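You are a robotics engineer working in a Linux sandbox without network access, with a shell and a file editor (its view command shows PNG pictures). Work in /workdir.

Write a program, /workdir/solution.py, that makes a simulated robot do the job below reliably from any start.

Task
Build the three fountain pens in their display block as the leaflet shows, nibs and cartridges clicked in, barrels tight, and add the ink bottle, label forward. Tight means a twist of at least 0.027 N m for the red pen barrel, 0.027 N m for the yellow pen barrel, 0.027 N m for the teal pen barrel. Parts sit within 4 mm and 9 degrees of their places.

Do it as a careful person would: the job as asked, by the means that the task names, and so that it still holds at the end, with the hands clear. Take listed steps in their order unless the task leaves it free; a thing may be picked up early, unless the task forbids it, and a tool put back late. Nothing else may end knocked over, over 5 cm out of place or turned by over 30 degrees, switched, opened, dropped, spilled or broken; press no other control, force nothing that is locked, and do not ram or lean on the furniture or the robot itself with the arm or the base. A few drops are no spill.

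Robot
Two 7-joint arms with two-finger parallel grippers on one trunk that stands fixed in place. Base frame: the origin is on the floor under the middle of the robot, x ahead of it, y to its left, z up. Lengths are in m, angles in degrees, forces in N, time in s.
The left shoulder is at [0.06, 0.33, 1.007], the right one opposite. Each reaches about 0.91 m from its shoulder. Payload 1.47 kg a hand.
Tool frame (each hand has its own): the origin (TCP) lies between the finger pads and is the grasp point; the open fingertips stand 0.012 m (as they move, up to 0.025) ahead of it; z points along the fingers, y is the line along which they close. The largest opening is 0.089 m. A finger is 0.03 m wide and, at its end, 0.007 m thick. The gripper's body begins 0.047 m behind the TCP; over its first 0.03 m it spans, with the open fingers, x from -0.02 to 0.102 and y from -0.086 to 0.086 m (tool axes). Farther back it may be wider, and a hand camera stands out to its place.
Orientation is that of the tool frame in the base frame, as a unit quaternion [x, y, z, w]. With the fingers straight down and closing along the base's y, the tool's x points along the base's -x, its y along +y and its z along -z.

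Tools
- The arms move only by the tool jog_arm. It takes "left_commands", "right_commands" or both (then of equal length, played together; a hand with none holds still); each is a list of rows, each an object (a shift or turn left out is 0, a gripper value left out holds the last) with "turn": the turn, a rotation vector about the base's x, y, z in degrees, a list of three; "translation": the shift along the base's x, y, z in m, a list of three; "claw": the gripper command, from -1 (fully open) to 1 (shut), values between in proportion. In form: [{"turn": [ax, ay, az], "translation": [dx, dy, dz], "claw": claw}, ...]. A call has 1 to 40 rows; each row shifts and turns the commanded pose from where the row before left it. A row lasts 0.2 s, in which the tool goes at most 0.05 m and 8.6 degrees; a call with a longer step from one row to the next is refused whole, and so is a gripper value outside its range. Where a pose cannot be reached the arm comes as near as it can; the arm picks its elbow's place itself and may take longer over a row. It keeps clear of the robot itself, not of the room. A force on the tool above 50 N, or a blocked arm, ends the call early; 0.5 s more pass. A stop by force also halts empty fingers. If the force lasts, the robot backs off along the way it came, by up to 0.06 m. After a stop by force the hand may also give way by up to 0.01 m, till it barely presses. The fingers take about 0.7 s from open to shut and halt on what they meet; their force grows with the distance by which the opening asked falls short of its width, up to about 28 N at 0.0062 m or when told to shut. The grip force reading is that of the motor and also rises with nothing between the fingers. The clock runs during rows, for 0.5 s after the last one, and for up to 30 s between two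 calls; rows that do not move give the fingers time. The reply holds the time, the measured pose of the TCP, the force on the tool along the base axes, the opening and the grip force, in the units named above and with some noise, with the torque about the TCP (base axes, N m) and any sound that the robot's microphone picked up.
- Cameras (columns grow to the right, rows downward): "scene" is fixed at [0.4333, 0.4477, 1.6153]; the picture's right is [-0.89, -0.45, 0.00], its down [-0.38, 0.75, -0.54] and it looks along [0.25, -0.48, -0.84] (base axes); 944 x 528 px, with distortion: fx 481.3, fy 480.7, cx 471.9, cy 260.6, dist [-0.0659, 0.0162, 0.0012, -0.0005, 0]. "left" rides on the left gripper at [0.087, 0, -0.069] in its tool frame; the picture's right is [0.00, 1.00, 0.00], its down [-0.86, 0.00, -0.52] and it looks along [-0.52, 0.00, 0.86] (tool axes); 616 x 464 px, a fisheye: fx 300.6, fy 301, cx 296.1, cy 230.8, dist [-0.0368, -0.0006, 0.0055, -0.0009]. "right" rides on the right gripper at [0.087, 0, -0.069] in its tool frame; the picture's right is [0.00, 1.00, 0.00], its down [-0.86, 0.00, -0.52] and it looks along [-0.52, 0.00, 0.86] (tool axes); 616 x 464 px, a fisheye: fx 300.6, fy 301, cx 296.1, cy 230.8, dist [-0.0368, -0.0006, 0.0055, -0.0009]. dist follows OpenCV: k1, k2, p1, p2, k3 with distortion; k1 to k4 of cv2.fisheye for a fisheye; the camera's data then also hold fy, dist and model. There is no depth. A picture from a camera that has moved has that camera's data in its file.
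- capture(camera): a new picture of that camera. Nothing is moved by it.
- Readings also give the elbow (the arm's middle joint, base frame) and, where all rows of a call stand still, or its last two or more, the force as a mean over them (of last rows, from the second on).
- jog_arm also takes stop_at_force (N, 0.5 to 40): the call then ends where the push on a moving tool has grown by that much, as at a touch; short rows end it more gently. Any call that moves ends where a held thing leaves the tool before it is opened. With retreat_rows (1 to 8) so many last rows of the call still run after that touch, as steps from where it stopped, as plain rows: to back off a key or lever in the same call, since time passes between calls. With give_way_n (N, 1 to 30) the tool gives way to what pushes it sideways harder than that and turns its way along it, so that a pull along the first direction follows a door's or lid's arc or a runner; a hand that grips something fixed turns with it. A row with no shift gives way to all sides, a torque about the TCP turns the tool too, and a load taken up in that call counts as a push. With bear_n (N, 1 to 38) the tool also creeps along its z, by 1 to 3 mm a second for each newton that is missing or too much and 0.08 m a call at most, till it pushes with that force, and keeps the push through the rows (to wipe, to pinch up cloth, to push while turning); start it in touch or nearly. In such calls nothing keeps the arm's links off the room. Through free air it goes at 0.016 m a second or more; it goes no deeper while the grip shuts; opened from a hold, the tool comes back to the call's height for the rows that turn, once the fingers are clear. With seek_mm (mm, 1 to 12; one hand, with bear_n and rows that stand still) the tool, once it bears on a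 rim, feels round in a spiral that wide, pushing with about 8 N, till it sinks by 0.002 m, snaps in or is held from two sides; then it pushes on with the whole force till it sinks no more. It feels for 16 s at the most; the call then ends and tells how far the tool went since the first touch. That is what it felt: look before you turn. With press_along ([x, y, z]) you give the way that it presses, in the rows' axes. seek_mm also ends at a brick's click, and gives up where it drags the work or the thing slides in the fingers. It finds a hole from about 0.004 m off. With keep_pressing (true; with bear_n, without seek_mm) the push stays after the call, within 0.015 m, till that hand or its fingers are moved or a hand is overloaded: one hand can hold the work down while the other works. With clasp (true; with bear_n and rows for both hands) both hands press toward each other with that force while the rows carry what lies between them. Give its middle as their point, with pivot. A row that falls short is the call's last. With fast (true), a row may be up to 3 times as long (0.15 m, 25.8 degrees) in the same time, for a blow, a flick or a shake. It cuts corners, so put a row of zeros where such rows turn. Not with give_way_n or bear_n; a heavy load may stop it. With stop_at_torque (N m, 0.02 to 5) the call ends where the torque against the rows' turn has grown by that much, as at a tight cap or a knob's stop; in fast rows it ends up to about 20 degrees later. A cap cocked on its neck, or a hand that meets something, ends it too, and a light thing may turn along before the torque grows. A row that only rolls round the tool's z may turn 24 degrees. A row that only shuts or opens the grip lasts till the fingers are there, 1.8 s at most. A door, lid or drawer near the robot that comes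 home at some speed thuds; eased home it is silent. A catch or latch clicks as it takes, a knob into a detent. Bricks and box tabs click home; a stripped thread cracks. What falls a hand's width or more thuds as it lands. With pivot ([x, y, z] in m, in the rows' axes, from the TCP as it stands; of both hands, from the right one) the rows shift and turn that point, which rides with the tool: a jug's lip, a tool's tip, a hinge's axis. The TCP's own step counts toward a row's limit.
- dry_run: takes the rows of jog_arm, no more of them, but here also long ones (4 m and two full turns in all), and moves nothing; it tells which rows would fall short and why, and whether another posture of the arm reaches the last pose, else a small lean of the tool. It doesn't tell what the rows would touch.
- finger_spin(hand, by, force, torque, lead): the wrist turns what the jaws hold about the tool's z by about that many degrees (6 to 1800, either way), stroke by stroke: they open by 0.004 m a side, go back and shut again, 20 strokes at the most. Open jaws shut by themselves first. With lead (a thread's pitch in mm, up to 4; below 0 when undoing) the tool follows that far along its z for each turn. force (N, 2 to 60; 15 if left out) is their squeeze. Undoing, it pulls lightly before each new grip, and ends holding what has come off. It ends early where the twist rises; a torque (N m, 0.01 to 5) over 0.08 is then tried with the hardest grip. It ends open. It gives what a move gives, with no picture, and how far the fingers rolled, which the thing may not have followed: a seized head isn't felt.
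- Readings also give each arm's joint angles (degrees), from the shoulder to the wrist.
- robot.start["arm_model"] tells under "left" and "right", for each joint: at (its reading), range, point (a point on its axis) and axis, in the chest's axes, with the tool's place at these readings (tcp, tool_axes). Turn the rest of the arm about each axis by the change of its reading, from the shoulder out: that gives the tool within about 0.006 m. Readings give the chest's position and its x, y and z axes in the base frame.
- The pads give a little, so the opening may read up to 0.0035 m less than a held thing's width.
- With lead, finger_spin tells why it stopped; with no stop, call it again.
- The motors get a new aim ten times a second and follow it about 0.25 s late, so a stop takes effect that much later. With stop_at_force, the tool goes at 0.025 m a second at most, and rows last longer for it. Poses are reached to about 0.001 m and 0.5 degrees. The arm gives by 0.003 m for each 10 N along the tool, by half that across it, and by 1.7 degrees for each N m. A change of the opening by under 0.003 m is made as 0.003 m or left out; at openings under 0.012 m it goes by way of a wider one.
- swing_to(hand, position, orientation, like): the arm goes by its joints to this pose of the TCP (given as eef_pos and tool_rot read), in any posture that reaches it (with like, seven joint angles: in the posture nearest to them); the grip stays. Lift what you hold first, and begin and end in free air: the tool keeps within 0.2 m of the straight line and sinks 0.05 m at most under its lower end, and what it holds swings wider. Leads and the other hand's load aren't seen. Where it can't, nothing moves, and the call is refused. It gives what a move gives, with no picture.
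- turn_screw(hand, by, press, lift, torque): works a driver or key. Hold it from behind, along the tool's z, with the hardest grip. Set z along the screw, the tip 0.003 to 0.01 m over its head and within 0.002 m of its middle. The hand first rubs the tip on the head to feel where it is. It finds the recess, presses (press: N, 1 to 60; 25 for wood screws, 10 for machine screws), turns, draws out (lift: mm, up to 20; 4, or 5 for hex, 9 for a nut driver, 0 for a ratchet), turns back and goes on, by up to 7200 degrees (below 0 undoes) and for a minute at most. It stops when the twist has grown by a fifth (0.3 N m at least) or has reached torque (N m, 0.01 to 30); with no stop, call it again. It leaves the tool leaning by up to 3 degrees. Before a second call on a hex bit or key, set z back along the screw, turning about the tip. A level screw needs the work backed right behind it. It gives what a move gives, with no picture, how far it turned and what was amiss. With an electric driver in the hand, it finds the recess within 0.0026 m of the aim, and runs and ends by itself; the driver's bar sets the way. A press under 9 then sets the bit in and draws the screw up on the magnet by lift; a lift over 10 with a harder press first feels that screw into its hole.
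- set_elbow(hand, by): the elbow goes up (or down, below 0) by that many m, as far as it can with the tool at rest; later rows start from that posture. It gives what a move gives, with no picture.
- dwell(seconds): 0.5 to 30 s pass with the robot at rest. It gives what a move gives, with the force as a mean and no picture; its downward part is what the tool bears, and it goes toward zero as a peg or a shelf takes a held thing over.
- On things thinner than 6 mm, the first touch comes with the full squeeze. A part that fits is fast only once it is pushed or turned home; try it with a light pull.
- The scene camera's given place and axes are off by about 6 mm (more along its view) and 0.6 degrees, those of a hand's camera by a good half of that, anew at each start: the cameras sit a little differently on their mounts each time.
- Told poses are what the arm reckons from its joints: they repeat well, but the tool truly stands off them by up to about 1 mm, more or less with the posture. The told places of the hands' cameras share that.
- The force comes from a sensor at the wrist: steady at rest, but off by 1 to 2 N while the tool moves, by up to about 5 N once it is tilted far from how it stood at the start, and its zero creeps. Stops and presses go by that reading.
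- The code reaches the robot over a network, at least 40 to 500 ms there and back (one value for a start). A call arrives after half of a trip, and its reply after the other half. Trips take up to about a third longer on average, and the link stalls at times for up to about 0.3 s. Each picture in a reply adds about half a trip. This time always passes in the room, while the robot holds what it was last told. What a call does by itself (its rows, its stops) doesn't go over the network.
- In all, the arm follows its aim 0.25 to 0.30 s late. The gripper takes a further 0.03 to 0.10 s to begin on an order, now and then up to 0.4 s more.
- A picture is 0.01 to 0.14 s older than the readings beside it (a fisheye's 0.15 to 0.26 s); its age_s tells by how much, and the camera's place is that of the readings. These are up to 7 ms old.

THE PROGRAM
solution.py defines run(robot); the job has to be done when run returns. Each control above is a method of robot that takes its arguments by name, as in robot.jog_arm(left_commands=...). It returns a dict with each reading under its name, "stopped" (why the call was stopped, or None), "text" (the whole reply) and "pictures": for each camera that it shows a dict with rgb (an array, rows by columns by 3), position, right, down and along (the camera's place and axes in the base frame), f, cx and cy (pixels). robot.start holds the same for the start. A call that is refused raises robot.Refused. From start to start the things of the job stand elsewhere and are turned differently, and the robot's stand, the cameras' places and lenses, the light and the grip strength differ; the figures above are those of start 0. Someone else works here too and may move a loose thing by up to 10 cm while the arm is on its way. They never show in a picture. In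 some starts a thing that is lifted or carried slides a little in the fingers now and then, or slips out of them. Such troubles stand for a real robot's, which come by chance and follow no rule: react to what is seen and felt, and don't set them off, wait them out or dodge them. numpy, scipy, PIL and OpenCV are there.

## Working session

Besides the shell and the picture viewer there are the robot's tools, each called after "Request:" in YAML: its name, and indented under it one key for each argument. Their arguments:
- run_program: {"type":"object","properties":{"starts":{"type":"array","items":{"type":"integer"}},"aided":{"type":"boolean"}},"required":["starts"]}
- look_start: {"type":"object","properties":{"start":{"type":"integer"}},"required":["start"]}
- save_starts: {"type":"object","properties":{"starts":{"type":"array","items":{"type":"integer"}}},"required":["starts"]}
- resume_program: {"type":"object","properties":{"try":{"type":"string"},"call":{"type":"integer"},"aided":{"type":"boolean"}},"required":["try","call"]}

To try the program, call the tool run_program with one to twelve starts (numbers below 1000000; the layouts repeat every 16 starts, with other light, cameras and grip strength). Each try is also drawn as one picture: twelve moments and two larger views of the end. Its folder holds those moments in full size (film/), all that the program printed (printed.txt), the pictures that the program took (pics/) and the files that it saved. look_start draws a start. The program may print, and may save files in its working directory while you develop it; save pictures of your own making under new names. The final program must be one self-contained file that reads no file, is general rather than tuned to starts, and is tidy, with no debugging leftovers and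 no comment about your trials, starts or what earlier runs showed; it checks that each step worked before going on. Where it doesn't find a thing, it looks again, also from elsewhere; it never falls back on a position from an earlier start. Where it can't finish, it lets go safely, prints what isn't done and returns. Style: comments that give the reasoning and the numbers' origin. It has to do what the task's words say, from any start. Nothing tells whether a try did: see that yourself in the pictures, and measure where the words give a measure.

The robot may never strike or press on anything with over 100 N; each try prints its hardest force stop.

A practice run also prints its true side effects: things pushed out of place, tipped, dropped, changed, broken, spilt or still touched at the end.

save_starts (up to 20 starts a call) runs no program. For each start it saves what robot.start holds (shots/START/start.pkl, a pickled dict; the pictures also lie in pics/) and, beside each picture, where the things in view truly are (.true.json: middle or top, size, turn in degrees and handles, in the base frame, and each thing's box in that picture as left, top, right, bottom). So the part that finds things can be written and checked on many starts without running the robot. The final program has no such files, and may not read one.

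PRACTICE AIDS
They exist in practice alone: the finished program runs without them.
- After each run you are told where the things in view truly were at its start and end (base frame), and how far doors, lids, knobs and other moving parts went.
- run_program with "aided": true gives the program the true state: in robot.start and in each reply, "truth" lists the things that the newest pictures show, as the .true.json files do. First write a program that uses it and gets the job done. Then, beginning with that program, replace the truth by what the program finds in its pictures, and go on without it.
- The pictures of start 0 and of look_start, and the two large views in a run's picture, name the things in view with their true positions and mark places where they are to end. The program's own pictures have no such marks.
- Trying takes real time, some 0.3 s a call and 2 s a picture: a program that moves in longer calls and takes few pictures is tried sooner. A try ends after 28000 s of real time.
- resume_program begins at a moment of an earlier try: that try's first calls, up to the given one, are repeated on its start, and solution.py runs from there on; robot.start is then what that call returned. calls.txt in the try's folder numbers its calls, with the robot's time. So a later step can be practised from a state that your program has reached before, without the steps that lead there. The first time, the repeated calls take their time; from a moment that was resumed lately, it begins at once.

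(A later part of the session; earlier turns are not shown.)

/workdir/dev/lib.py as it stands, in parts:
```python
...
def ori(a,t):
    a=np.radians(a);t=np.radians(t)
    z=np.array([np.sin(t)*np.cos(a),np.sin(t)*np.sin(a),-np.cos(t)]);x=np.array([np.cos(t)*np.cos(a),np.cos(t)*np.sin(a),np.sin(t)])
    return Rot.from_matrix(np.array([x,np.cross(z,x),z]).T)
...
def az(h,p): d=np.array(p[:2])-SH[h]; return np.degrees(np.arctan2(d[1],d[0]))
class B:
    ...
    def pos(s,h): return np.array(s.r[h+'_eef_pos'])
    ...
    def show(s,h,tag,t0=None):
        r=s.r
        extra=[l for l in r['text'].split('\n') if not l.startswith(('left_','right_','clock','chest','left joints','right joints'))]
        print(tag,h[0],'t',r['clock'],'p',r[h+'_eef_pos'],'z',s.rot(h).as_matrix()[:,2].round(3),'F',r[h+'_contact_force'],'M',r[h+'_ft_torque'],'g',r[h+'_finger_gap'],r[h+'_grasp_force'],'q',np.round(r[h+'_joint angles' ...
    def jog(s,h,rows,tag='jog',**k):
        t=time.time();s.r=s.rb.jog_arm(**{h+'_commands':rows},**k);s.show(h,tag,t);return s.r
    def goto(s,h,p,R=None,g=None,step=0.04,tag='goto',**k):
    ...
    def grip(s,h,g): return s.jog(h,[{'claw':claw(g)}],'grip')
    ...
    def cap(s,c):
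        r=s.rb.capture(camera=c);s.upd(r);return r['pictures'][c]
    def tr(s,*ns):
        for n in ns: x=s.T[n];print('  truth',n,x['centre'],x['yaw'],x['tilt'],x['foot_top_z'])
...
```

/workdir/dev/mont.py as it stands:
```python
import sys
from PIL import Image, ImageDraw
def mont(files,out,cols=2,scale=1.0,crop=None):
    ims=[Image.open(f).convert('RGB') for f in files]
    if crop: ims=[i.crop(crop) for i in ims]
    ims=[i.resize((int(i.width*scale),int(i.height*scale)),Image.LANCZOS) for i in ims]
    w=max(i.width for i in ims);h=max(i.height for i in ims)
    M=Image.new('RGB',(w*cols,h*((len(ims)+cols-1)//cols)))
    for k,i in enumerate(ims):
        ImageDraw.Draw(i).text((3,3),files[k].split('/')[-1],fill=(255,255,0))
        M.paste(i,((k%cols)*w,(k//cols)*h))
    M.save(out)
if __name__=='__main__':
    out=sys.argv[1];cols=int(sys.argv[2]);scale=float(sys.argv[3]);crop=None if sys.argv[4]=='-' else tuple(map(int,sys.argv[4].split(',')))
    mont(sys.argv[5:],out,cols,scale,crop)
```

Request:
resume_program:
  try: "005_start12"
  call: 71
  aided: true

```text
start 12: the program ran to its end; ended at 105 s after 30 calls; force stops 0; side effects: wj pen red ink is still touched; picture: runs/006_start12/film.png
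truly, at the start (base frame, m): pen display block middle [0.699, -0.007, 0.756], turned -64.0 degrees; red pen cap middle [0.765, 0.283, 0.775], turned -89.0 degrees; yellow pen cap middle [0.765, 0.223, 0.775], turned -89.0 degrees; teal pen cap middle [0.764, 0.343, 0.775], turned -89.0 degrees; square ink bottle middle [0.574, -0.195, 0.77], turned -64.0 degrees; red nib unit middle [0.704, 0.223, 0.785], turned -89.0 degrees; red ink cartridge middle [0.664, -0.343, 0.769], turned -103.0 degrees; red pen barrel middle [0.736, -0.299, 0.785], turned -103.0 degrees; yellow nib unit middle [0.702, 0.343, 0.785], turned -89.0 degrees; yellow ink cartridge middle [0.677, -0.285, 0.769], turned -103.0 degrees; yellow pen barrel middle [0.722, -0.357, 0.785], turned -103.0 degrees; teal nib unit middle [0.703, 0.283, 0.785], turned -89.0 degrees; teal ink cartridge middle [0.691, -0.227, 0.769], turned -103.0 degrees; teal pen barrel middle [0.749, -0.24, 0.785], turned -103.0 degrees; pen parts rack middle [0.706, -0.292, 0.75], turned -103.0 degrees; pen parts rack middle [0.736, 0.283, 0.765], turned -89.0 degrees
truly, at the end (base frame, m): pen display block middle [0.699, -0.007, 0.756], turned -64.0 degrees; red pen cap middle [0.66, 0.074, 0.781], turned -66.0 degrees; yellow pen cap middle [0.765, 0.223, 0.775], turned -89.0 degrees; teal pen cap middle [0.764, 0.343, 0.775], turned -89.0 degrees; square ink bottle middle [0.574, -0.195, 0.77], turned -64.0 degrees; red nib unit middle [0.663, 0.074, 0.807], turned -91.0 degrees; red ink cartridge middle [0.666, 0.072, 0.852], turned -69.0 degrees; red pen barrel middle [0.736, -0.299, 0.785], turned -103.0 degrees; yellow ink cartridge middle [0.677, -0.285, 0.769], turned -103.0 degrees; yellow pen barrel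 middle [0.722, -0.357, 0.785], turned -103.0 degrees; teal nib unit middle [0.703, 0.283, 0.785], turned -89.0 degrees; teal ink cartridge middle [0.691, -0.227, 0.769], turned -103.0 degrees; teal pen barrel middle [0.749, -0.24, 0.785], turned -103.0 degrees; pen parts rack middle [0.736, 0.283, 0.765], turned -89.0 degrees; leaflet middle [0.983, -0.003, 0.873], turned -82.0 degrees; pen parts rack middle [0.706, -0.292, 0.75], turned -103.0 degrees
.2, 0.1] M [-0.03, -0.02, -0.02] g 0.0296 0.0 q [ -3  28   4 126   9 -10  -9]  real 1.1
grip r t 91.8 p [0.6638, -0.3429, 0.8057] z [ 0.576 -0.003 -0.817] F [-0.3, -0.3, 0.0] M [0.01, -0.03, 0.02] g 0.0072 27.8 q [ -3  28   4 127   9 -10  -9]  real 1.4
goto [ 0.664 -0.343  0.9  ] r t 93.2 p [0.6641, -0.3429, 0.8996] z [ 0.576 -0.003 -0.817] F [0.2, -0.4, -0.1] M [0.02, 0.01, 0.03] g 0.0072 27.7 q [  2  15  -2 126   8   4  -7]  real 2.0
  truth red ink cartridge [0.664, -0.343, 0.863] -103.0 0 [0.839, 0.887]
goto [0.6595 0.0739 0.9   ] r t 97.0 p [0.6602, 0.073, 0.8997] z [ 0.474  0.324 -0.819] F [-0.1, -0.3, 0.0] M [0.0, -0.02, 0.01] g 0.0072 28.3 q [31 34  3 96 -4 15  2]  real 6.4
  truth red ink cartridge [0.66, 0.073, 0.863] -69.0 0 [0.839, 0.887]
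  truth red nib unit [0.659, 0.074, 0.808] -92.0 0 [0.786, 0.829]
goto [0.6595 0.0739 0.84  ] r t 99.0 p [0.6607, 0.0731, 0.8895] z [ 0.473  0.324 -0.819] F [-0.2, -0.1, 0.8] M [-0.01, -0.04, -0.01] g 0.0072 27.6 q [31 35  3 96 -4 14  3] ["stopped in row 5 (right hand): the force on the tool changed by as much as was asked; the commanded pose now lies on the row's line, as far along as the tool got"] real 3.4
  truth red ink cartridge [0.66, 0.073, 0.853] -69.0 0 [0.829, 0.877]
  truth red nib unit [0.659, 0.074, 0.808] -92.0 0 [0.786, 0.829]
bear 6 r t 100.5 p [0.6618, 0.0724, 0.8894] z [ 0.481  0.32  -0.816] F [-0.3, 0.0, 5.7] M [-0.08, -0.12, -0.05] g 0.0072 27.7 q [32 35  2 96 -4 13  3]  real 2.5
  truth red ink cartridge [0.662, 0.072, 0.853] -69.0 0 [0.829, 0.877]
  truth red nib unit [0.66, 0.074, 0.807] -92.0 1 [0.786, 0.829]
bear 10 r t 101.9 p [0.6631, 0.0728, 0.8892] z [ 0.486  0.321 -0.813] F [0.3, -0.7, 8.7] M [-0.05, -0.06, 0.0] g 0.0072 28.1 q [32 36  2 96 -4 13  3]  real 1.5
  truth red ink cartridge [0.663, 0.073, 0.853] -69.0 1 [0.829, 0.877]
  truth red nib unit [0.661, 0.074, 0.807] -91.0 2 [0.785, 0.829]
bear 14 r t 103.3 p [0.664, 0.0731, 0.889] z [ 0.49   0.323 -0.81 ] F [1.0, -0.8, 11.9] M [-0.09, -0.05, 0.01] g 0.0072 27.5 q [32 36  2 96 -5 12  3]  real 1.9
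  truth red ink cartridge [0.664, 0.073, 0.852] -69.0 1 [0.828, 0.877]
  truth red nib unit [0.662, 0.074, 0.807] -91.0 3 [0.785, 0.829]
bear 18 r t 104.7 p [0.6654, 0.0727, 0.8887] z [ 0.495  0.322 -0.807] F [0.7, -2.0, 16.7] M [-0.17, -0.1, -0.01] g 0.0072 26.9 q [32 36  2 96 -5 12  3]  real 1.6
  truth red ink cartridge [0.666, 0.072, 0.852] -69.0 2 [0.828, 0.876]
  truth red nib unit [0.663, 0.074, 0.807] -91.0 5 [0.785, 0.829]
```

```bash
cd /workdir; R=$(ls -d runs/* | tail -1); cut -c1-220 $R/printed.txt | head -8; P=$R/pics; tail -1 $R/calls.txt; ls $P/*.png | xargs -n1 basename | tr '\n' ' '
```

```text
goto [0.6595 0.0739 0.8475] l t 78.1 p [0.6609, 0.0735, 0.8464] z [ 0.533 -0.228 -0.815] F [1.1, -0.6, 16.5] M [-0.05, -0.08, -0.03] g 0.0107 27.8 q [ 28  29  -3 115  16   0 -13]  real 1.4
grip l t 80.3 p [0.6606, 0.0737, 0.8468] z [ 0.533 -0.228 -0.815] F [-0.1, 0.1, 0.1] M [-0.02, 0.0, -0.05] g 0.0348 0.1 q [ 28  29  -3 116  15   0 -12]  real 2.3
goto [0.6595 0.0739 0.9   ] l t 82.2 p [0.6553, 0.0749, 0.8837] z [ 0.512 -0.219 -0.831] F [-0.1, 0.0, -0.1] M [-0.02, -0.02, -0.04] g 0.0348 0.0 q [ 32  24  -8 116  13   7 -10]  real 1.2
  truth red nib unit [0.659, 0.074, 0.808] -92.0 0 [0.786, 0.829]
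  truth red pen cap [0.657, 0.074, 0.781] -66.0 0 [0.75, 0.812]
goto [ 0.62 -0.2   0.92] r t 84.9 p [0.6204, -0.2, 0.9203] z [ 0.498  0.288 -0.818] F [-0.4, 0.0, 0.0] M [-0.02, -0.06, -0.02] g 0.0296 0.0 q [-21  10  35 129  28  10 -44]  real 3.0
goto [0.6395 0.1939 0.87  ] l t 87.7 p [0.6355, 0.1945, 0.8544] z [ 0.174 -0.979 -0.111] F [-0.2, 0.1, 0.3] M [-0.02, 0.03, -0.06] g 0.0887 0.1 q [-68  95  77 108  -6  39 -99]  real 2.6
goto [ 0.664 -0.343  0.88 ] r t 89.3 p [0.6643, -0.3424, 0.8799] z [ 0.572 -0.001 -0.82 ] F [0.1, 0.3, 0.4] M [-0.07, 0.02, -0.04] g 0.0296 0.0 q [  0  17   0 127   8   1  -8]  real 1.4
101 104.8 s capture
088_right.png 089_scene.png 090_left.png 095_left.png 099_right.png 101_right.png 103_right.png 105_right.png 108_right.png 110_right.png 111_left.png 114_left.png 116_left.png 118_left.png 120_left.png 123_left.png 
```

```bash
cd /workdir; P=runs/006_start12/pics; python3 dev/mont.py /tmp/a.png 3 3 200,130,400,350 $P/111_left.png $P/114_left.png $P/095_left.png $P/103_right.png $P/108_right.png $P/110_right.png
```

```text
(no output)
```

View /tmp/a.png

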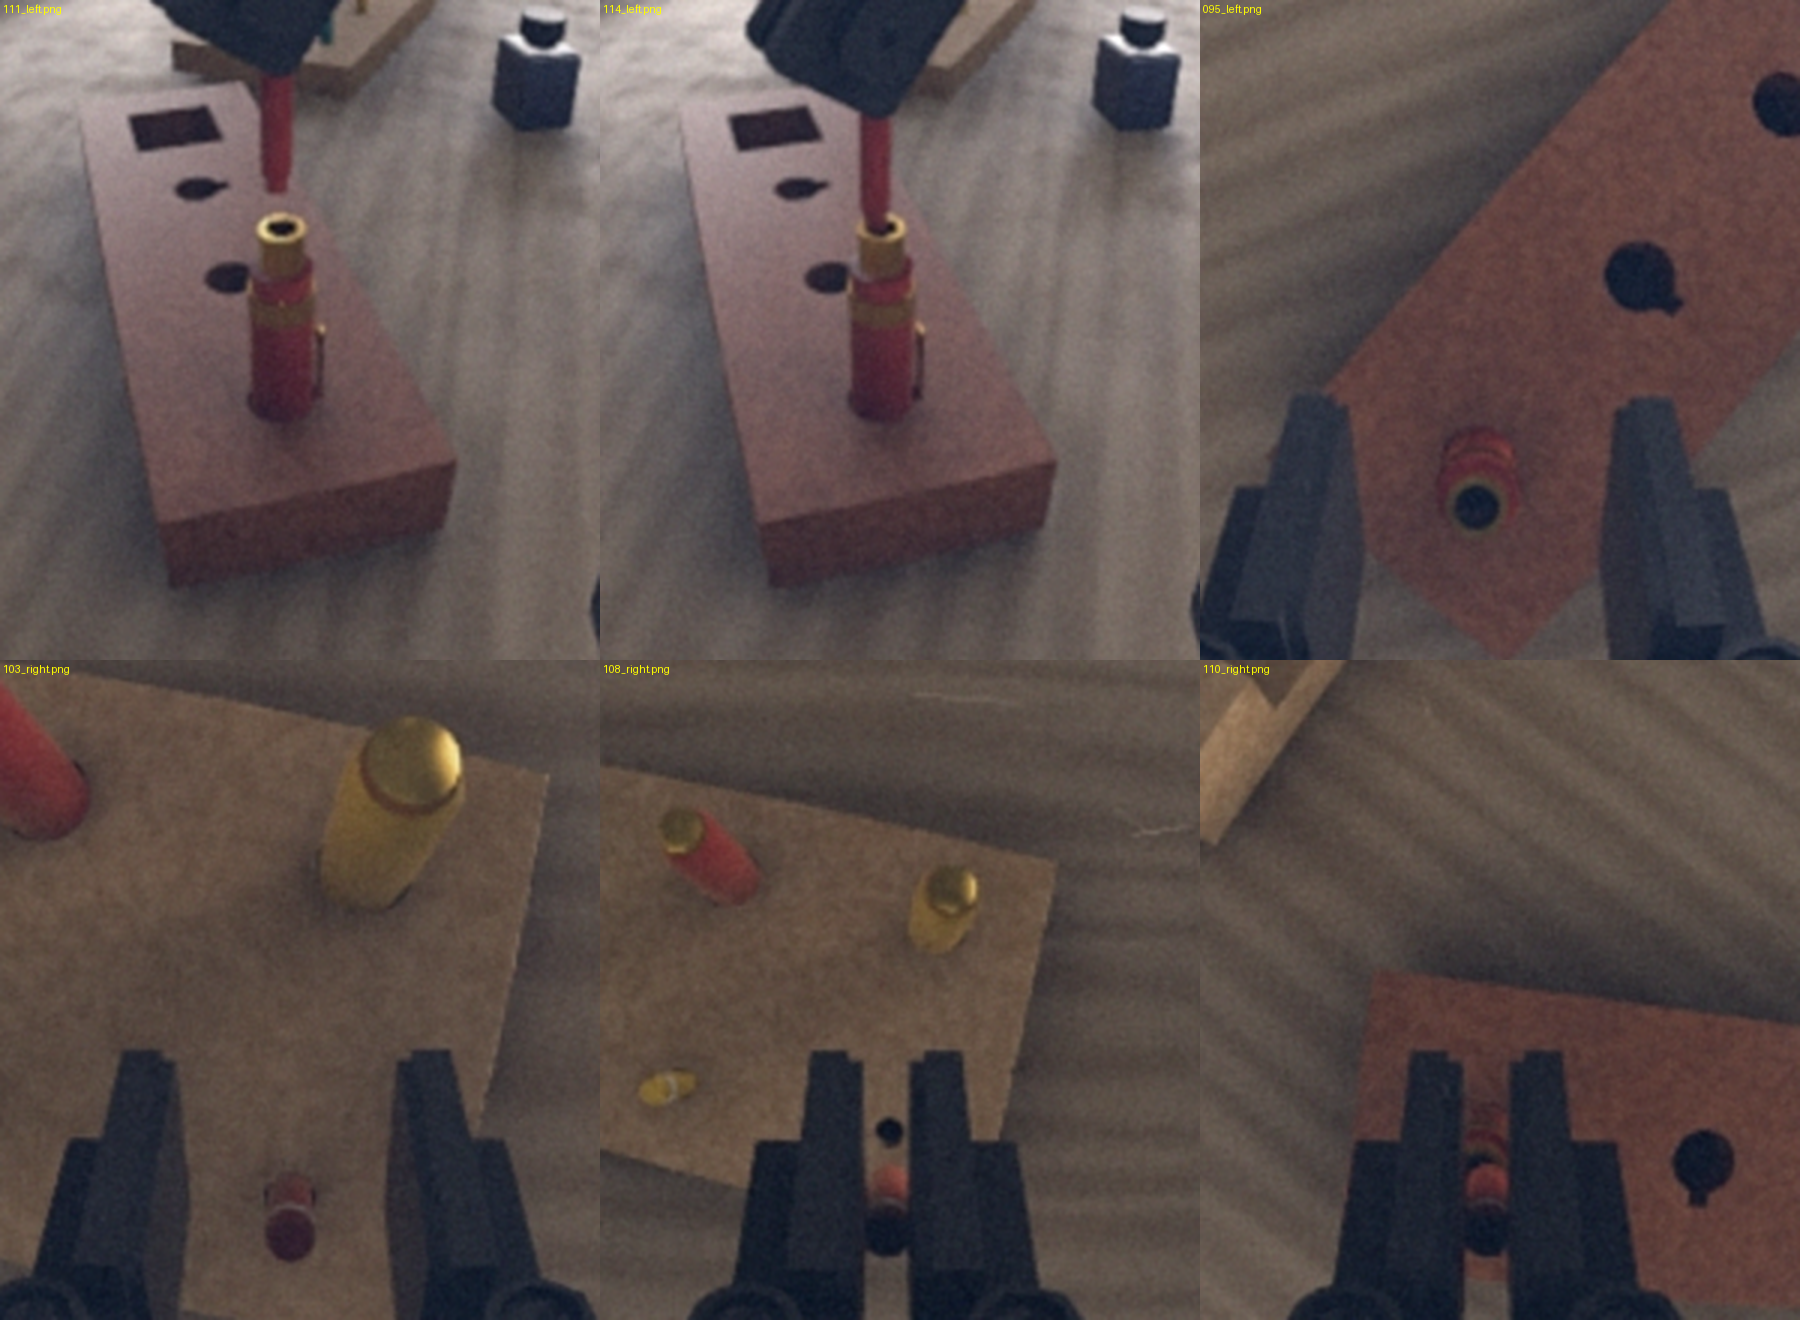

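```bash
cd /workdir; tail -14 runs/006_start12/calls.txt | tr '\n' ';'; cat > /tmp/e.py <<'EOF'
def run(robot):
    b=B(robot)
    b.cap('scene');b.cap('left')
    H=np.array([0.659,0.074]);ah=az('right',H);R=ori(ah,35);f=np.array([np.cos(np.radians(ah)),np.sin(np.radians(ah))])
    b.goto('right',[*H,0.895],R,step=0.004)
    b.goto('right',[*H,0.84],R,step=0.004,stop_at_force=3);b.cap('left');b.tr('red ink cartridge','red nib unit')
    p=b.pos('right')
    for d in (0.004,0.008,0.012,0.016,0.020):
        r=b.goto('right',[*(p[:2]-0.26*d*f),p[2]-d],R,step=0.002)
        if 'heard' in r['text']: break
    b.cap('left');b.tr('red ink cartridge','red nib unit')
    b.goto('right',[*p[:2],b.pos('right')[2]],R,step=0.004)
    b.grip('right',0.03)
    b.goto('right',[*H,0.93],R);b.cap('right');b.cap('left');b.tr('red ink cartridge','red nib unit')
    C=np.array(b.T['red pen barrel']['centre'][:2]);Rc=ori(0,35)
    b.goto('right',[*C,0.90],Rc,0.04);b.cap('right')
    b.goto('right',[*C,0.822],Rc);b.cap('right')
    b.grip('right',0)
    b.goto('right',[*C,0.95],Rc);b.cap('right');b.tr('red pen barrel')
    H=np.array(b.T['red ink cartridge']['centre'][:2])
    b.goto('right',[*H,0.95],R);b.cap('right');b.cap('left');b.tr('red pen barrel','red ink cartridge')
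    b.goto('right',[*H,0.88],R,step=0.004,stop_at_force=3);b.cap('left');b.tr('red pen barrel','red nib unit')
EOF
cat dev/lib.py /tmp/e.py > solution.py
```

```text
88 93.3 s capture;89 97.0 s jog_arm;90 97.1 s capture;91 97.3 s capture;92 99.0 s jog_arm;93 99.2 s capture;94 100.5 s jog_arm;95 100.6 s capture;96 101.9 s jog_arm;97 102.0 s capture;98 103.3 s jog_arm;99 103.4 s capture;100 104.7 s jog_arm;101 104.8 s capture;
```

Request:
resume_program:
  try: "006_start12"
  call: 91
  aided: true

```text
start 12: the program ran to its end; ended at 128 s after 28 calls; force stops 0; side effects: wj pen red barrel is still touched; picture: runs/007_start12/film.png
truly, at the start (base frame, m): pen display block middle [0.699, -0.007, 0.756], turned -64.0 degrees; red pen cap middle [0.765, 0.283, 0.775], turned -89.0 degrees; yellow pen cap middle [0.765, 0.223, 0.775], turned -89.0 degrees; teal pen cap middle [0.764, 0.343, 0.775], turned -89.0 degrees; square ink bottle middle [0.574, -0.195, 0.77], turned -64.0 degrees; red nib unit middle [0.704, 0.223, 0.785], turned -89.0 degrees; red ink cartridge middle [0.664, -0.343, 0.769], turned -103.0 degrees; red pen barrel middle [0.736, -0.299, 0.785], turned -103.0 degrees; yellow nib unit middle [0.702, 0.343, 0.785], turned -89.0 degrees; yellow ink cartridge middle [0.677, -0.285, 0.769], turned -103.0 degrees; yellow pen barrel middle [0.722, -0.357, 0.785], turned -103.0 degrees; teal nib unit middle [0.703, 0.283, 0.785], turned -89.0 degrees; teal ink cartridge middle [0.691, -0.227, 0.769], turned -103.0 degrees; teal pen barrel middle [0.749, -0.24, 0.785], turned -103.0 degrees; pen parts rack middle [0.706, -0.292, 0.75], turned -103.0 degrees; pen parts rack middle [0.736, 0.283, 0.765], turned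 -89.0 degrees
truly, at the end (base frame, m): pen display block middle [0.699, -0.007, 0.756], turned -64.0 degrees; red pen cap middle [0.658, 0.073, 0.781], turned -66.0 degrees; yellow pen cap middle [0.765, 0.223, 0.775], turned -89.0 degrees; teal pen cap middle [0.764, 0.343, 0.775], turned -89.0 degrees; square ink bottle middle [0.574, -0.195, 0.77], turned -64.0 degrees; red nib unit middle [0.659, 0.074, 0.808], turned -91.0 degrees; red pen barrel middle [0.659, 0.072, 0.869], turned -70.0 degrees; yellow ink cartridge middle [0.677, -0.285, 0.769], turned -103.0 degrees; yellow pen barrel middle [0.722, -0.357, 0.785], turned -103.0 degrees; teal nib unit middle [0.703, 0.283, 0.785], turned -89.0 degrees; teal ink cartridge middle [0.691, -0.227, 0.769], turned -103.0 degrees; teal pen barrel middle [0.749, -0.24, 0.785], turned -103.0 degrees; pen parts rack middle [0.736, 0.283, 0.765], turned -89.0 degrees; leaflet middle [0.983, -0.003, 0.873], turned -82.0 degrees; pen parts rack middle [0.706, -0.292, 0.75], turned -103.0 degrees
62] z [ 0.49   0.322 -0.81 ] F [0.7, -0.1, 11.4] M [0.02, -0.04, 0.03] g 0.0072 27.8 q [33 36  1 98 -5 10  4]  real 1.5
  truth red ink cartridge [0.657, 0.074, 0.84] -69.0 1 [0.816, 0.864]
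  truth red nib unit [0.657, 0.074, 0.807] -92.0 2 [0.785, 0.829]
goto [0.6593 0.0754 0.8762] r t 109.2 p [0.6587, 0.0748, 0.8765] z [ 0.478  0.316 -0.82 ] F [-0.1, -0.1, 1.2] M [0.0, -0.04, -0.02] g 0.0072 28.0 q [32 36  2 97 -5 12  4]  real 2.0
grip r t 110.3 p [0.6586, 0.0748, 0.8763] z [ 0.478  0.314 -0.82 ] F [-0.4, -0.1, -0.3] M [-0.01, -0.08, -0.02] g 0.0299 0.1 q [32 36  2 97 -5 12  4]  real 1.4
goto [0.659 0.074 0.93 ] r t 111.4 p [0.658, 0.074, 0.9304] z [ 0.477  0.314 -0.821] F [0.0, 0.4, -0.3] M [-0.06, -0.02, -0.03] g 0.0299 0.0 q [32 31  3 95 -4 19  3]  real 0.6
  truth red ink cartridge [0.659, 0.074, 0.841] -69.0 0 [0.817, 0.865]
  truth red nib unit [0.659, 0.074, 0.808] -92.0 0 [0.786, 0.829]
goto [ 0.736 -0.299  0.9  ] r t 115.2 p [0.7351, -0.2975, 0.9007] z [ 0.571  0.    -0.821] F [0.1, 0.5, 0.0] M [-0.09, 0.0, -0.04] g 0.04 0.1 q [  9  26  -6 109   2  10   2]  real 3.1
goto [ 0.736 -0.299  0.822] r t 117.2 p [0.7358, -0.2989, 0.8226] z [ 0.571  0.001 -0.821] F [-0.2, -0.3, -0.4] M [0.01, -0.07, 0.02] g 0.04 0.0 q [  7  35  -4 109   3   1   1]  real 1.2
grip r t 118.6 p [0.7358, -0.2994, 0.8225] z [ 0.571  0.001 -0.821] F [0.0, -0.2, -0.4] M [-0.01, -0.02, 0.01] g 0.0157 28.0 q [  7  35  -4 109   3   1   1]  real 1.3
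goto [ 0.736 -0.299  0.95 ] r t 120.1 p [0.7349, -0.2995, 0.95] z [ 0.569  0.001 -0.823] F [-0.1, -0.1, 0.4] M [-0.02, 0.02, 0.01] g 0.0157 27.6 q [  9  22  -7 107   2  17   2]  real 2.7
  truth red pen barrel [0.735, -0.3, 0.913] -103.0 1 [0.873, 0.953]
goto [0.659 0.074 0.95 ] r t 123.7 p [0.6592, 0.0722, 0.9504] z [ 0.478  0.316 -0.819] F [-0.2, 0.0, -0.4] M [-0.03, -0.05, -0.02] g 0.0157 28.0 q [30 30  5 94 -6 21  4]  real 6.8
  truth red pen barrel [0.659, 0.072, 0.913] -70.0 1 [0.873, 0.953]
  truth red ink cartridge [0.659, 0.074, 0.841] -69.0 0 [0.817, 0.865]
goto [0.659 0.074 0.88 ] r t 127.4 p [0.6591, 0.0719, 0.9063] z [ 0.478  0.316 -0.819] F [-0.2, -0.1, 0.9] M [-0.01, -0.05, 0.0] g 0.0157 27.9 q [30 33  4 96 -7 16  5] ["stopped in row 14 (right hand): the force on the tool changed by as much as was asked; the commanded pose now lies on the row's line, as far along as the tool got"] real 4.3
  truth red pen barrel [0.659, 0.072, 0.869] -70.0 1 [0.829, 0.909]
  truth red nib unit [0.659, 0.074, 0.808] -91.0 0 [0.786, 0.829]
```

```bash
cd /workdir; R=$(ls -d runs/* | tail -1); cut -c1-260 $R/printed.txt | head -14; P=$R/pics; tail -1 $R/calls.txt; ls $P/*.png | xargs -n1 basename | tr '\n' ' '
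```

```text
goto [0.659 0.074 0.895] r t 99.5 p [0.6586, 0.075, 0.8945] z [ 0.478  0.314 -0.82 ] F [-0.2, 0.2, -0.3] M [-0.03, -0.05, -0.03] g 0.0072 28.0 q [32 35  2 96 -5 14  4]  real 3.4
goto [0.659 0.074 0.84 ] r t 101.2 p [0.6593, 0.0754, 0.8846] z [ 0.478  0.314 -0.82 ] F [-0.4, -0.1, 0.9] M [-0.03, -0.06, -0.03] g 0.0072 28.0 q [32 36  2 96 -5 13  4] ["stopped in row 5 (right hand): the force on the tool changed by as much as was asked; th
  truth red ink cartridge [0.659, 0.075, 0.848] -69.0 1 [0.824, 0.872]
  truth red nib unit [0.659, 0.074, 0.808] -92.0 1 [0.786, 0.829]
goto [0.6584 0.0748 0.8806] r t 102.6 p [0.6583, 0.075, 0.8837] z [ 0.482  0.315 -0.818] F [0.0, 0.1, 3.8] M [-0.07, -0.04, -0.03] g 0.0072 27.6 q [32 36  2 97 -5 13  4]  real 1.7
goto [0.6576 0.0742 0.8766] r t 103.9 p [0.6569, 0.074, 0.8792] z [ 0.482  0.315 -0.818] F [0.8, 0.5, 3.0] M [-0.05, 0.01, -0.01] g 0.0072 28.4 q [32 36  2 97 -5 12  4]  real 2.4
goto [0.6567 0.0737 0.8726] r t 105.1 p [0.6567, 0.0742, 0.8779] z [ 0.483  0.317 -0.816] F [0.2, 0.1, 6.1] M [-0.03, -0.03, 0.0] g 0.0072 27.6 q [32 36  2 98 -5 11  4]  real 1.6
goto [0.6559 0.0731 0.8686] r t 106.3 p [0.6565, 0.0738, 0.877] z [ 0.488  0.319 -0.813] F [0.1, -0.3, 8.9] M [0.03, -0.04, 0.02] g 0.0072 28.3 q [32 36  2 98 -5 11  4]  real 1.4
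goto [0.655  0.0725 0.8646] r t 107.6 p [0.6561, 0.0739, 0.8762] z [ 0.49   0.322 -0.81 ] F [0.7, -0.1, 11.4] M [0.02, -0.04, 0.03] g 0.0072 27.8 q [33 36  1 98 -5 10  4]  real 1.5
  truth red ink cartridge [0.657, 0.074, 0.84] -69.0 1 [0.816, 0.864]
  truth red nib unit [0.657, 0.074, 0.807] -92.0 2 [0.785, 0.829]
goto [0.6593 0.0754 0.8762] r t 109.2 p [0.6587, 0.0748, 0.8765] z [ 0.478  0.316 -0.82 ] F [-0.1, -0.1, 1.2] M [0.0, -0.04, -0.02] g 0.0072 28.0 q [32 36  2 97 -5 12  4]  real 2.0
grip r t 110.3 p [0.6586, 0.0748, 0.8763] z [ 0.478  0.314 -0.82 ] F [-0.4, -0.1, -0.3] M [-0.01, -0.08, -0.02] g 0.0299 0.1 q [32 36  2 97 -5 12  4]  real 1.4
goto [0.659 0.074 0.93 ] r t 111.4 p [0.658, 0.074, 0.9304] z [ 0.477  0.314 -0.821] F [0.0, 0.4, -0.3] M [-0.06, -0.02, -0.03] g 0.0299 0.0 q [32 31  3 95 -4 19  3]  real 0.6
119 127.5 s capture
113_left.png 114_scene.png 115_left.png 118_left.png 125_left.png 130_right.png 131_left.png 134_right.png 136_right.png 139_right.png 142_right.png 143_left.png 145_left.png 
```

```bash
cd /workdir; grep -n "" runs/007_start12/calls.txt | sed -n '92,119p' | cut -d: -f2 | tr '\n' ';'; cat > /tmp/e.py <<'EOF'
def run(robot):
    b=B(robot)
    b.cap('scene')
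    H=np.array([0.659,0.074]);ah=az('right',H);R=ori(ah,35);f=np.array([np.cos(np.radians(ah)),np.sin(np.radians(ah))])
    for i in range(4):
        r=b.jog('right',[{'translation':[*(-0.0002*f),-0.002]}]*2)
        b.cap('left');b.tr('red ink cartridge','red nib unit')
        if 'heard' in r['text']: break
EOF
cat dev/lib.py /tmp/e.py > solution.py
```

```text
92 97.5 s capture;93 97.6 s capture;94 99.5 s jog_arm;95 101.2 s jog_arm;96 101.3 s capture;97 102.6 s jog_arm;98 103.9 s jog_arm;99 105.1 s jog_arm;100 106.3 s jog_arm;101 107.6 s jog_arm;102 107.7 s capture;103 109.2 s jog_arm;104 110.3 s jog_arm;105 111.4 s jog_arm;106 111.5 s capture;107 111.7 s capture;108 115.2 s jog_arm;109 115.3 s capture;110 117.2 s jog_arm;111 117.3 s capture;112 118.6 s jog_arm;113 120.1 s jog_arm;114 120.2 s capture;115 123.7 s jog_arm;116 123.8 s capture;117 124.0 s capture;118 127.4 s jog_arm;119 127.5 s capture;
```

Request:
resume_program:
  try: "007_start12"
  call: 101
  aided: true

```text
start 12: the program ran to its end; ended at 109 s after 3 calls; force stops 0; side effects: wj pen red ink is still touched; picture: runs/008_start12/film.png
truly, at the start (base frame, m): pen display block middle [0.699, -0.007, 0.756], turned -64.0 degrees; red pen cap middle [0.765, 0.283, 0.775], turned -89.0 degrees; yellow pen cap middle [0.765, 0.223, 0.775], turned -89.0 degrees; teal pen cap middle [0.764, 0.343, 0.775], turned -89.0 degrees; square ink bottle middle [0.574, -0.195, 0.77], turned -64.0 degrees; red nib unit middle [0.704, 0.223, 0.785], turned -89.0 degrees; red ink cartridge middle [0.664, -0.343, 0.769], turned -103.0 degrees; red pen barrel middle [0.736, -0.299, 0.785], turned -103.0 degrees; yellow nib unit middle [0.702, 0.343, 0.785], turned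 -89.0 degrees; yellow ink cartridge middle [0.677, -0.285, 0.769], turned -103.0 degrees; yellow pen barrel middle [0.722, -0.357, 0.785], turned -103.0 degrees; teal nib unit middle [0.703, 0.283, 0.785], turned -89.0 degrees; teal ink cartridge middle [0.691, -0.227, 0.769], turned -103.0 degrees; teal pen barrel middle [0.749, -0.24, 0.785], turned -103.0 degrees; pen parts rack middle [0.706, -0.292, 0.75], turned -103.0 degrees; pen parts rack middle [0.736, 0.283, 0.765], turned -89.0 degrees
truly, at the end (base frame, m): pen display block middle [0.699, -0.007, 0.756], turned -64.0 degrees; red pen cap middle [0.657, 0.073, 0.781], turned -66.0 degrees; yellow pen cap middle [0.765, 0.223, 0.775], turned -89.0 degrees; teal pen cap middle [0.764, 0.343, 0.775], turned -89.0 degrees; square ink bottle middle [0.574, -0.195, 0.77], turned -64.0 degrees; red nib unit middle [0.657, 0.073, 0.807], turned -92.0 degrees; red ink cartridge middle [0.656, 0.073, 0.835], turned -69.0 degrees; red pen barrel middle [0.736, -0.299, 0.785], turned -103.0 degrees; yellow ink cartridge middle [0.677, -0.285, 0.769], turned -103.0 degrees; yellow pen barrel middle [0.722, -0.357, 0.785], turned -103.0 degrees; teal nib unit middle [0.703, 0.283, 0.785], turned -89.0 degrees; teal ink cartridge middle [0.691, -0.227, 0.769], turned -103.0 degrees; teal pen barrel middle [0.749, -0.24, 0.785], turned -103.0 degrees; pen parts rack middle [0.736, 0.283, 0.765], turned -89.0 degrees; leaflet middle [0.983, -0.003, 0.873], turned -82.0 degrees; pen parts rack middle [0.706, -0.292, 0.75], turned -103.0 degrees
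jog r t 108.8 p [0.6559, 0.0735, 0.8718] z [ 0.492  0.322 -0.809] F [1.4, 0.0, 10.6] M [0.05, -0.09, 0.04] g 0.0072 28.2 q [33 36  1 98 -5  9  4] ['heard: snap'] real 1.6
  truth red ink cartridge [0.656, 0.073, 0.835] -69.0 1 [0.811, 0.859]
  truth red nib unit [0.657, 0.073, 0.807] -92.0 2 [0.785, 0.829]
```

```bash
cd /workdir; cat > /tmp/e.py <<'EOF'
def run(robot):
    b=B(robot)
    b.cap('scene')
    H=np.array([0.659,0.074]);ah=az('right',H);R=ori(ah,35);f=np.array([np.cos(np.radians(ah)),np.sin(np.radians(ah))])
    b.jog('right',[{'translation':[*(0.001*f),0.003]}]*4)
    b.grip('right',0.03)
    b.goto('right',[*H,0.93],R);b.cap('left');b.tr('red ink cartridge','red nib unit')
    C=np.array(b.T['red pen barrel']['centre'][:2]);Rc=ori(0,35)
    b.goto('right',[*C,0.90],Rc,0.04)
    b.goto('right',[*C,0.822],Rc)
    b.grip('right',0)
    b.goto('right',[*C,0.95],Rc)
    H=np.array(b.T['red ink cartridge']['centre'][:2])
    b.goto('right',[*H,0.95],R);b.cap('right');b.cap('left');b.tr('red pen barrel','red ink cartridge')
    b.goto('right',[*(H+[0.002,0]),0.915],R);b.cap('left');b.tr('red pen barrel','red ink cartridge')
    b.goto('right',[*(H+[0.002,0]),0.88],R,step=0.004,stop_at_force=2);b.cap('left');b.tr('red pen barrel','red nib unit')
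    b.jog('right',[{}]*3,'seek',bear_n=4,press_along=[0,0,-1],seek_mm=4);b.cap('left');b.tr('red pen barrel','red nib unit')
    b.grip('right',0.04);b.cap('left');b.tr('red pen barrel','red nib unit')
EOF
cat dev/lib.py /tmp/e.py > solution.py
```

```text
(no output)
```

Request:
resume_program:
  try: "008_start12"
  call: 104
  aided: true

```text
start 12: the program ran to its end; ended at 146 s after 20 calls; force stops 0; side effects: none; picture: runs/009_start12/film.png
truly, at the start (base frame, m): pen display block middle [0.699, -0.007, 0.756], turned -64.0 degrees; red pen cap middle [0.765, 0.283, 0.775], turned -89.0 degrees; yellow pen cap middle [0.765, 0.223, 0.775], turned -89.0 degrees; teal pen cap middle [0.764, 0.343, 0.775], turned -89.0 degrees; square ink bottle middle [0.574, -0.195, 0.77], turned -64.0 degrees; red nib unit middle [0.704, 0.223, 0.785], turned -89.0 degrees; red ink cartridge middle [0.664, -0.343, 0.769], turned -103.0 degrees; red pen barrel middle [0.736, -0.299, 0.785], turned -103.0 degrees; yellow nib unit middle [0.702, 0.343, 0.785], turned -89.0 degrees; yellow ink cartridge middle [0.677, -0.285, 0.769], turned -103.0 degrees; yellow pen barrel middle [0.722, -0.357, 0.785], turned -103.0 degrees; teal nib unit middle [0.703, 0.283, 0.785], turned -89.0 degrees; teal ink cartridge middle [0.691, -0.227, 0.769], turned -103.0 degrees; teal pen barrel middle [0.749, -0.24, 0.785], turned -103.0 degrees; pen parts rack middle [0.706, -0.292, 0.75], turned -103.0 degrees; pen parts rack middle [0.736, 0.283, 0.765], turned -89.0 degrees
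truly, at the end (base frame, m): pen display block middle [0.699, -0.007, 0.756], turned -64.0 degrees; red pen cap middle [0.658, 0.074, 0.781], turned -66.0 degrees; yellow pen cap middle [0.765, 0.223, 0.775], turned -89.0 degrees; teal pen cap middle [0.764, 0.343, 0.775], turned -89.0 degrees; square ink bottle middle [0.574, -0.195, 0.77], turned -64.0 degrees; red nib unit middle [0.659, 0.074, 0.808], turned -92.0 degrees; red pen barrel middle [0.663, 0.075, 0.869], turned -71.0 degrees; yellow ink cartridge middle [0.677, -0.285, 0.769], turned -103.0 degrees; yellow pen barrel middle [0.722, -0.357, 0.785], turned -103.0 degrees; teal nib unit middle [0.703, 0.283, 0.785], turned -89.0 degrees; teal ink cartridge middle [0.691, -0.227, 0.769], turned -103.0 degrees; teal pen barrel middle [0.749, -0.24, 0.785], turned -103.0 degrees; pen parts rack middle [0.736, 0.283, 0.765], turned -89.0 degrees; leaflet middle [0.983, -0.003, 0.873], turned -82.0 degrees; pen parts rack middle [0.706, -0.292, 0.75], turned -103.0 degrees
0 [0.786, 0.829]
goto [ 0.736 -0.299  0.9  ] r t 116.5 p [0.736, -0.2977, 0.8999] z [ 0.576  0.003 -0.817] F [-0.3, -0.6, 0.1] M [0.04, -0.03, 0.04] g 0.04 0.0 q [  8  26  -6 109   3  10   2]  real 3.7
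goto [ 0.736 -0.299  0.822] r t 118.5 p [0.7356, -0.2991, 0.8225] z [ 0.576  0.003 -0.817] F [0.6, 0.0, -0.1] M [-0.04, 0.06, -0.01] g 0.04 0.0 q [  7  35  -4 110   3   0   1]  real 2.6
grip r t 119.7 p [0.7355, -0.299, 0.8223] z [ 0.576  0.005 -0.817] F [0.6, 0.2, -0.1] M [-0.06, 0.05, -0.02] g 0.0157 27.9 q [  7  35  -4 110   3   0   1]  real 2.1
goto [ 0.736 -0.299  0.95 ] r t 121.2 p [0.7363, -0.2992, 0.9495] z [ 0.576  0.003 -0.817] F [0.3, -1.0, -0.6] M [0.09, -0.01, 0.07] g 0.0157 27.9 q [  9  22  -6 107   2  16   2]  real 3.0
goto [0.659 0.074 0.95 ] r t 124.0 p [0.6592, 0.074, 0.9502] z [ 0.472  0.323 -0.82 ] F [0.2, 0.1, 0.3] M [-0.06, 0.06, -0.01] g 0.0157 28.0 q [29 30  6 94 -6 21  4]  real 4.0
  truth red pen barrel [0.659, 0.074, 0.913] -69.0 0 [0.873, 0.953]
  truth red ink cartridge [0.659, 0.074, 0.836] -69.0 0 [0.812, 0.86]
goto [0.661 0.074 0.915] r t 125.3 p [0.6608, 0.0737, 0.9148] z [ 0.471  0.321 -0.822] F [-0.6, -0.1, -0.5] M [0.0, -0.1, -0.03] g 0.0157 28.5 q [29 33  5 95 -6 17  4]  real 2.0
  truth red pen barrel [0.661, 0.073, 0.878] -69.0 0 [0.838, 0.918]
  truth red ink cartridge [0.659, 0.074, 0.836] -69.0 0 [0.812, 0.86]
goto [0.661 0.074 0.88 ] r t 127.0 p [0.6617, 0.0739, 0.9063] z [ 0.472  0.323 -0.82 ] F [-0.4, 0.0, 1.0] M [-0.05, -0.04, -0.03] g 0.0157 28.6 q [29 34  5 95 -6 16  4] ["stopped in row 4 (right hand): the force on the tool changed by as much as was asked; the commanded pose now lies on the row's line, as far along as the tool got"] real 3.2
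  truth red pen barrel [0.661, 0.074, 0.869] -69.0 0 [0.829, 0.909]
  truth red nib unit [0.659, 0.074, 0.808] -92.0 0 [0.786, 0.829]
seek r t 144.4 p [0.6603, 0.0751, 0.9063] z [ 0.488  0.315 -0.814] F [-0.1, -0.3, 4.5] M [-0.07, 0.05, -0.01] g 0.0157 28.1 q [31 34  3 96 -7 15  7] ['the right tool went since the first touch: [-0.0011, 0.0004, 0.0]'] real 36.2
  truth red pen barrel [0.66, 0.075, 0.869] -70.0 0 [0.829, 0.909]
  truth red nib unit [0.659, 0.075, 0.807] -92.0 1 [0.786, 0.829]
grip r t 146.0 p [0.6601, 0.075, 0.9063] z [ 0.486  0.315 -0.815] F [-0.1, -0.2, 0.3] M [-0.02, 0.01, 0.0] g 0.0397 0.0 q [31 34  3 96 -7 15  7]  real 2.1
  truth red pen barrel [0.664, 0.075, 0.869] -71.0 3 [0.828, 0.909]
  truth red nib unit [0.66, 0.074, 0.808] -92.0 0 [0.786, 0.829]
```

```bash
cd /workdir; R=$(ls -d runs/* | tail -1); P=$R/pics; tail -7 $R/calls.txt| tr '\n' ';'; python3 dev/mont.py /tmp/a.png 4 2.2 190,80,400,350 $(ls $P/*left.png | tail -5 | sed 2d)
```

```text
118 125.4 s capture;119 127.0 s jog_arm;120 127.1 s capture;121 144.4 s jog_arm;122 144.5 s capture;123 146.0 s jog_arm;124 146.1 s capture;
```

View /tmp/a.png

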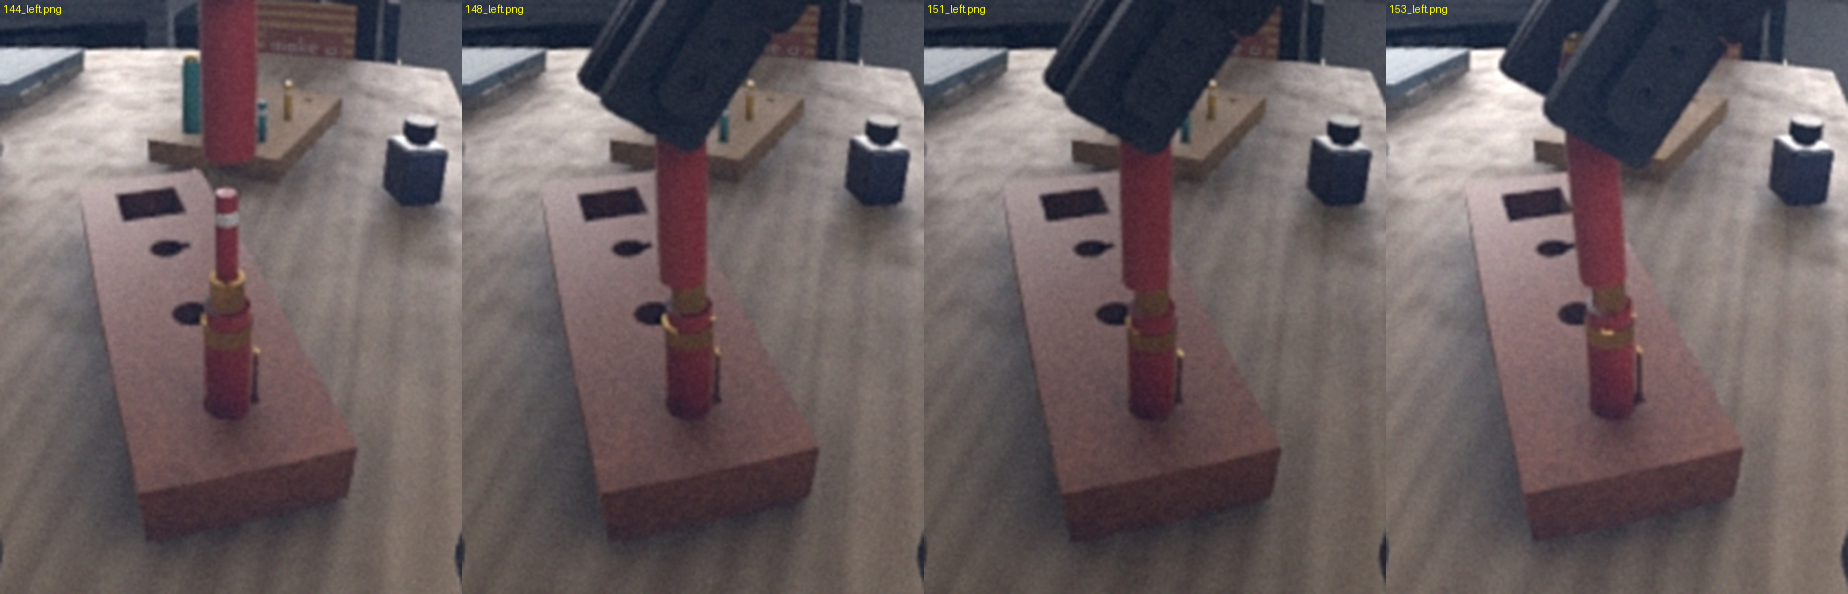

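```bash
cd /workdir; cat > /tmp/e.py <<'EOF'
def run(robot):
    b=B(robot)
    b.cap('scene')
    H=np.array([0.659,0.074]);ah=az('right',H);R=ori(ah,35);f=np.array([np.cos(np.radians(ah)),np.sin(np.radians(ah))])
    b.cmd['right']=(np.array([0.661,0.074,0.915]),R)
    for d in ([0.001,0],[0.0005,0],[0,0],[-0.0005,0],[-0.001,0]):
        b.goto('right',[*(H+d),0.911],R)
        b.goto('right',[*(H+d),0.89],R,step=0.003,stop_at_force=2);b.cap('left');b.tr('red pen barrel','red nib unit')
        z=b.pos('right')[2]
        b.cmd['right']=(np.array([*(H+d),z]),R)
        if z<0.904: break
EOF
cat dev/lib.py /tmp/e.py > solution.py
```

```text
(no output)
```

Request:
resume_program:
  try: "009_start12"
  call: 118
  aided: true

```text
start 12: the program ran to its end; ended at 131 s after 7 calls; force stops 0; side effects: wj pen red barrel is still touched; picture: runs/010_start12/film.png
truly, at the start (base frame, m): pen display block middle [0.699, -0.007, 0.756], turned -64.0 degrees; red pen cap middle [0.765, 0.283, 0.775], turned -89.0 degrees; yellow pen cap middle [0.765, 0.223, 0.775], turned -89.0 degrees; teal pen cap middle [0.764, 0.343, 0.775], turned -89.0 degrees; square ink bottle middle [0.574, -0.195, 0.77], turned -64.0 degrees; red nib unit middle [0.704, 0.223, 0.785], turned -89.0 degrees; red ink cartridge middle [0.664, -0.343, 0.769], turned -103.0 degrees; red pen barrel middle [0.736, -0.299, 0.785], turned -103.0 degrees; yellow nib unit middle [0.702, 0.343, 0.785], turned -89.0 degrees; yellow ink cartridge middle [0.677, -0.285, 0.769], turned -103.0 degrees; yellow pen barrel middle [0.722, -0.357, 0.785], turned -103.0 degrees; teal nib unit middle [0.703, 0.283, 0.785], turned -89.0 degrees; teal ink cartridge middle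 [0.691, -0.227, 0.769], turned -103.0 degrees; teal pen barrel middle [0.749, -0.24, 0.785], turned -103.0 degrees; pen parts rack middle [0.706, -0.292, 0.75], turned -103.0 degrees; pen parts rack middle [0.736, 0.283, 0.765], turned -89.0 degrees
truly, at the end (base frame, m): pen display block middle [0.699, -0.007, 0.756], turned -64.0 degrees; red pen cap middle [0.657, 0.073, 0.781], turned -66.0 degrees; yellow pen cap middle [0.765, 0.223, 0.775], turned -89.0 degrees; teal pen cap middle [0.764, 0.343, 0.775], turned -89.0 degrees; square ink bottle middle [0.574, -0.195, 0.77], turned -64.0 degrees; red nib unit middle [0.659, 0.074, 0.808], turned -92.0 degrees; red pen barrel middle [0.659, 0.074, 0.863], turned -69.0 degrees; yellow ink cartridge middle [0.677, -0.285, 0.769], turned -103.0 degrees; yellow pen barrel middle [0.722, -0.357, 0.785], turned -103.0 degrees; teal nib unit middle [0.703, 0.283, 0.785], turned -89.0 degrees; teal ink cartridge middle [0.691, -0.227, 0.769], turned -103.0 degrees; teal pen barrel middle [0.749, -0.24, 0.785], turned -103.0 degrees; pen parts rack middle [0.736, 0.283, 0.765], turned -89.0 degrees; leaflet middle [0.983, -0.003, 0.873], turned -82.0 degrees; pen parts rack middle [0.706, -0.292, 0.75], turned -103.0 degrees
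goto [0.66  0.074 0.911] r t 126.5 p [0.6606, 0.0743, 0.9116] z [ 0.474  0.322 -0.82 ] F [-0.2, -0.2, -0.1] M [0.01, -0.02, 0.01] g 0.0157 27.7 q [30 33  5 95 -6 17  4]  real 1.7
goto [0.66  0.074 0.89 ] r t 127.9 p [0.6604, 0.0745, 0.9064] z [ 0.472  0.323 -0.82 ] F [0.0, -0.1, 0.0] M [-0.03, -0.01, 0.0] g 0.0157 28.1 q [30 34  5 96 -6 16  5] ["stopped in row 4 (right hand): the force on the tool changed by as much as was asked; the commanded pose now lies on the row's line, as far along as the tool got"] real 2.2
  truth red pen barrel [0.66, 0.074, 0.869] -69.0 0 [0.829, 0.909]
  truth red nib unit [0.659, 0.074, 0.808] -92.0 0 [0.786, 0.829]
goto [0.6595 0.074  0.911 ] r t 129.0 p [0.66, 0.0742, 0.9108] z [ 0.472  0.323 -0.82 ] F [0.0, 0.1, 0.1] M [-0.05, 0.0, -0.01] g 0.0157 27.8 q [30 33  5 96 -6 17  4]  real 1.9
goto [0.6595 0.074  0.89  ] r t 131.1 p [0.6598, 0.074, 0.9] z [ 0.474  0.322 -0.82 ] F [0.1, 0.2, 0.8] M [-0.04, -0.02, -0.01] g 0.0157 28.1 q [30 34  5 96 -7 15  5] ["stopped in row 7 (right hand): the force on the tool changed by as much as was asked; the commanded pose now lies on the row's line, as far along as the tool got"] real 4.4
  truth red pen barrel [0.659, 0.074, 0.863] -69.0 0 [0.823, 0.903]
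  truth red nib unit [0.659, 0.074, 0.808] -92.0 0 [0.786, 0.829]
```

```bash
cd /workdir; cat > /tmp/e.py <<'EOF'
def run(robot):
    b=B(robot)
    b.cap('scene')
    H=np.array([0.659,0.074]);ah=az('right',H);R=ori(ah,35);f=np.array([np.cos(np.radians(ah)),np.sin(np.radians(ah))])
    b.grip('right',0.04)
    b.goto('right',[*H,0.96],R);b.cap('left');b.tr('red pen barrel','red nib unit')
    b.goto('left',[0.6,0.2,0.96],ori(-20,20),0.04)
    b.goto('right',[H[0]-0.01,H[1]-0.13,0.88],ori(80,85),0.0888)
    b.goto('left',[*H,0.95],ori(-20,0))
    b.goto('left',[*H,0.90],ori(-20,0));b.cap('right');b.tr('red pen barrel','red nib unit')
    for i in range(12):
        t=time.time();b.r=robot.finger_spin(hand='left',by=120,force=10,torque=0.04,lead=1.0);b.show('left','spin',t)
        b.cap('right');b.tr('red pen barrel','red nib unit')
        if 'twist' in b.r['text']: break
EOF
cat dev/lib.py /tmp/e.py > solution.py; tail -1 runs/010*/calls.txt
```

```text
125 131.2 s capture
```

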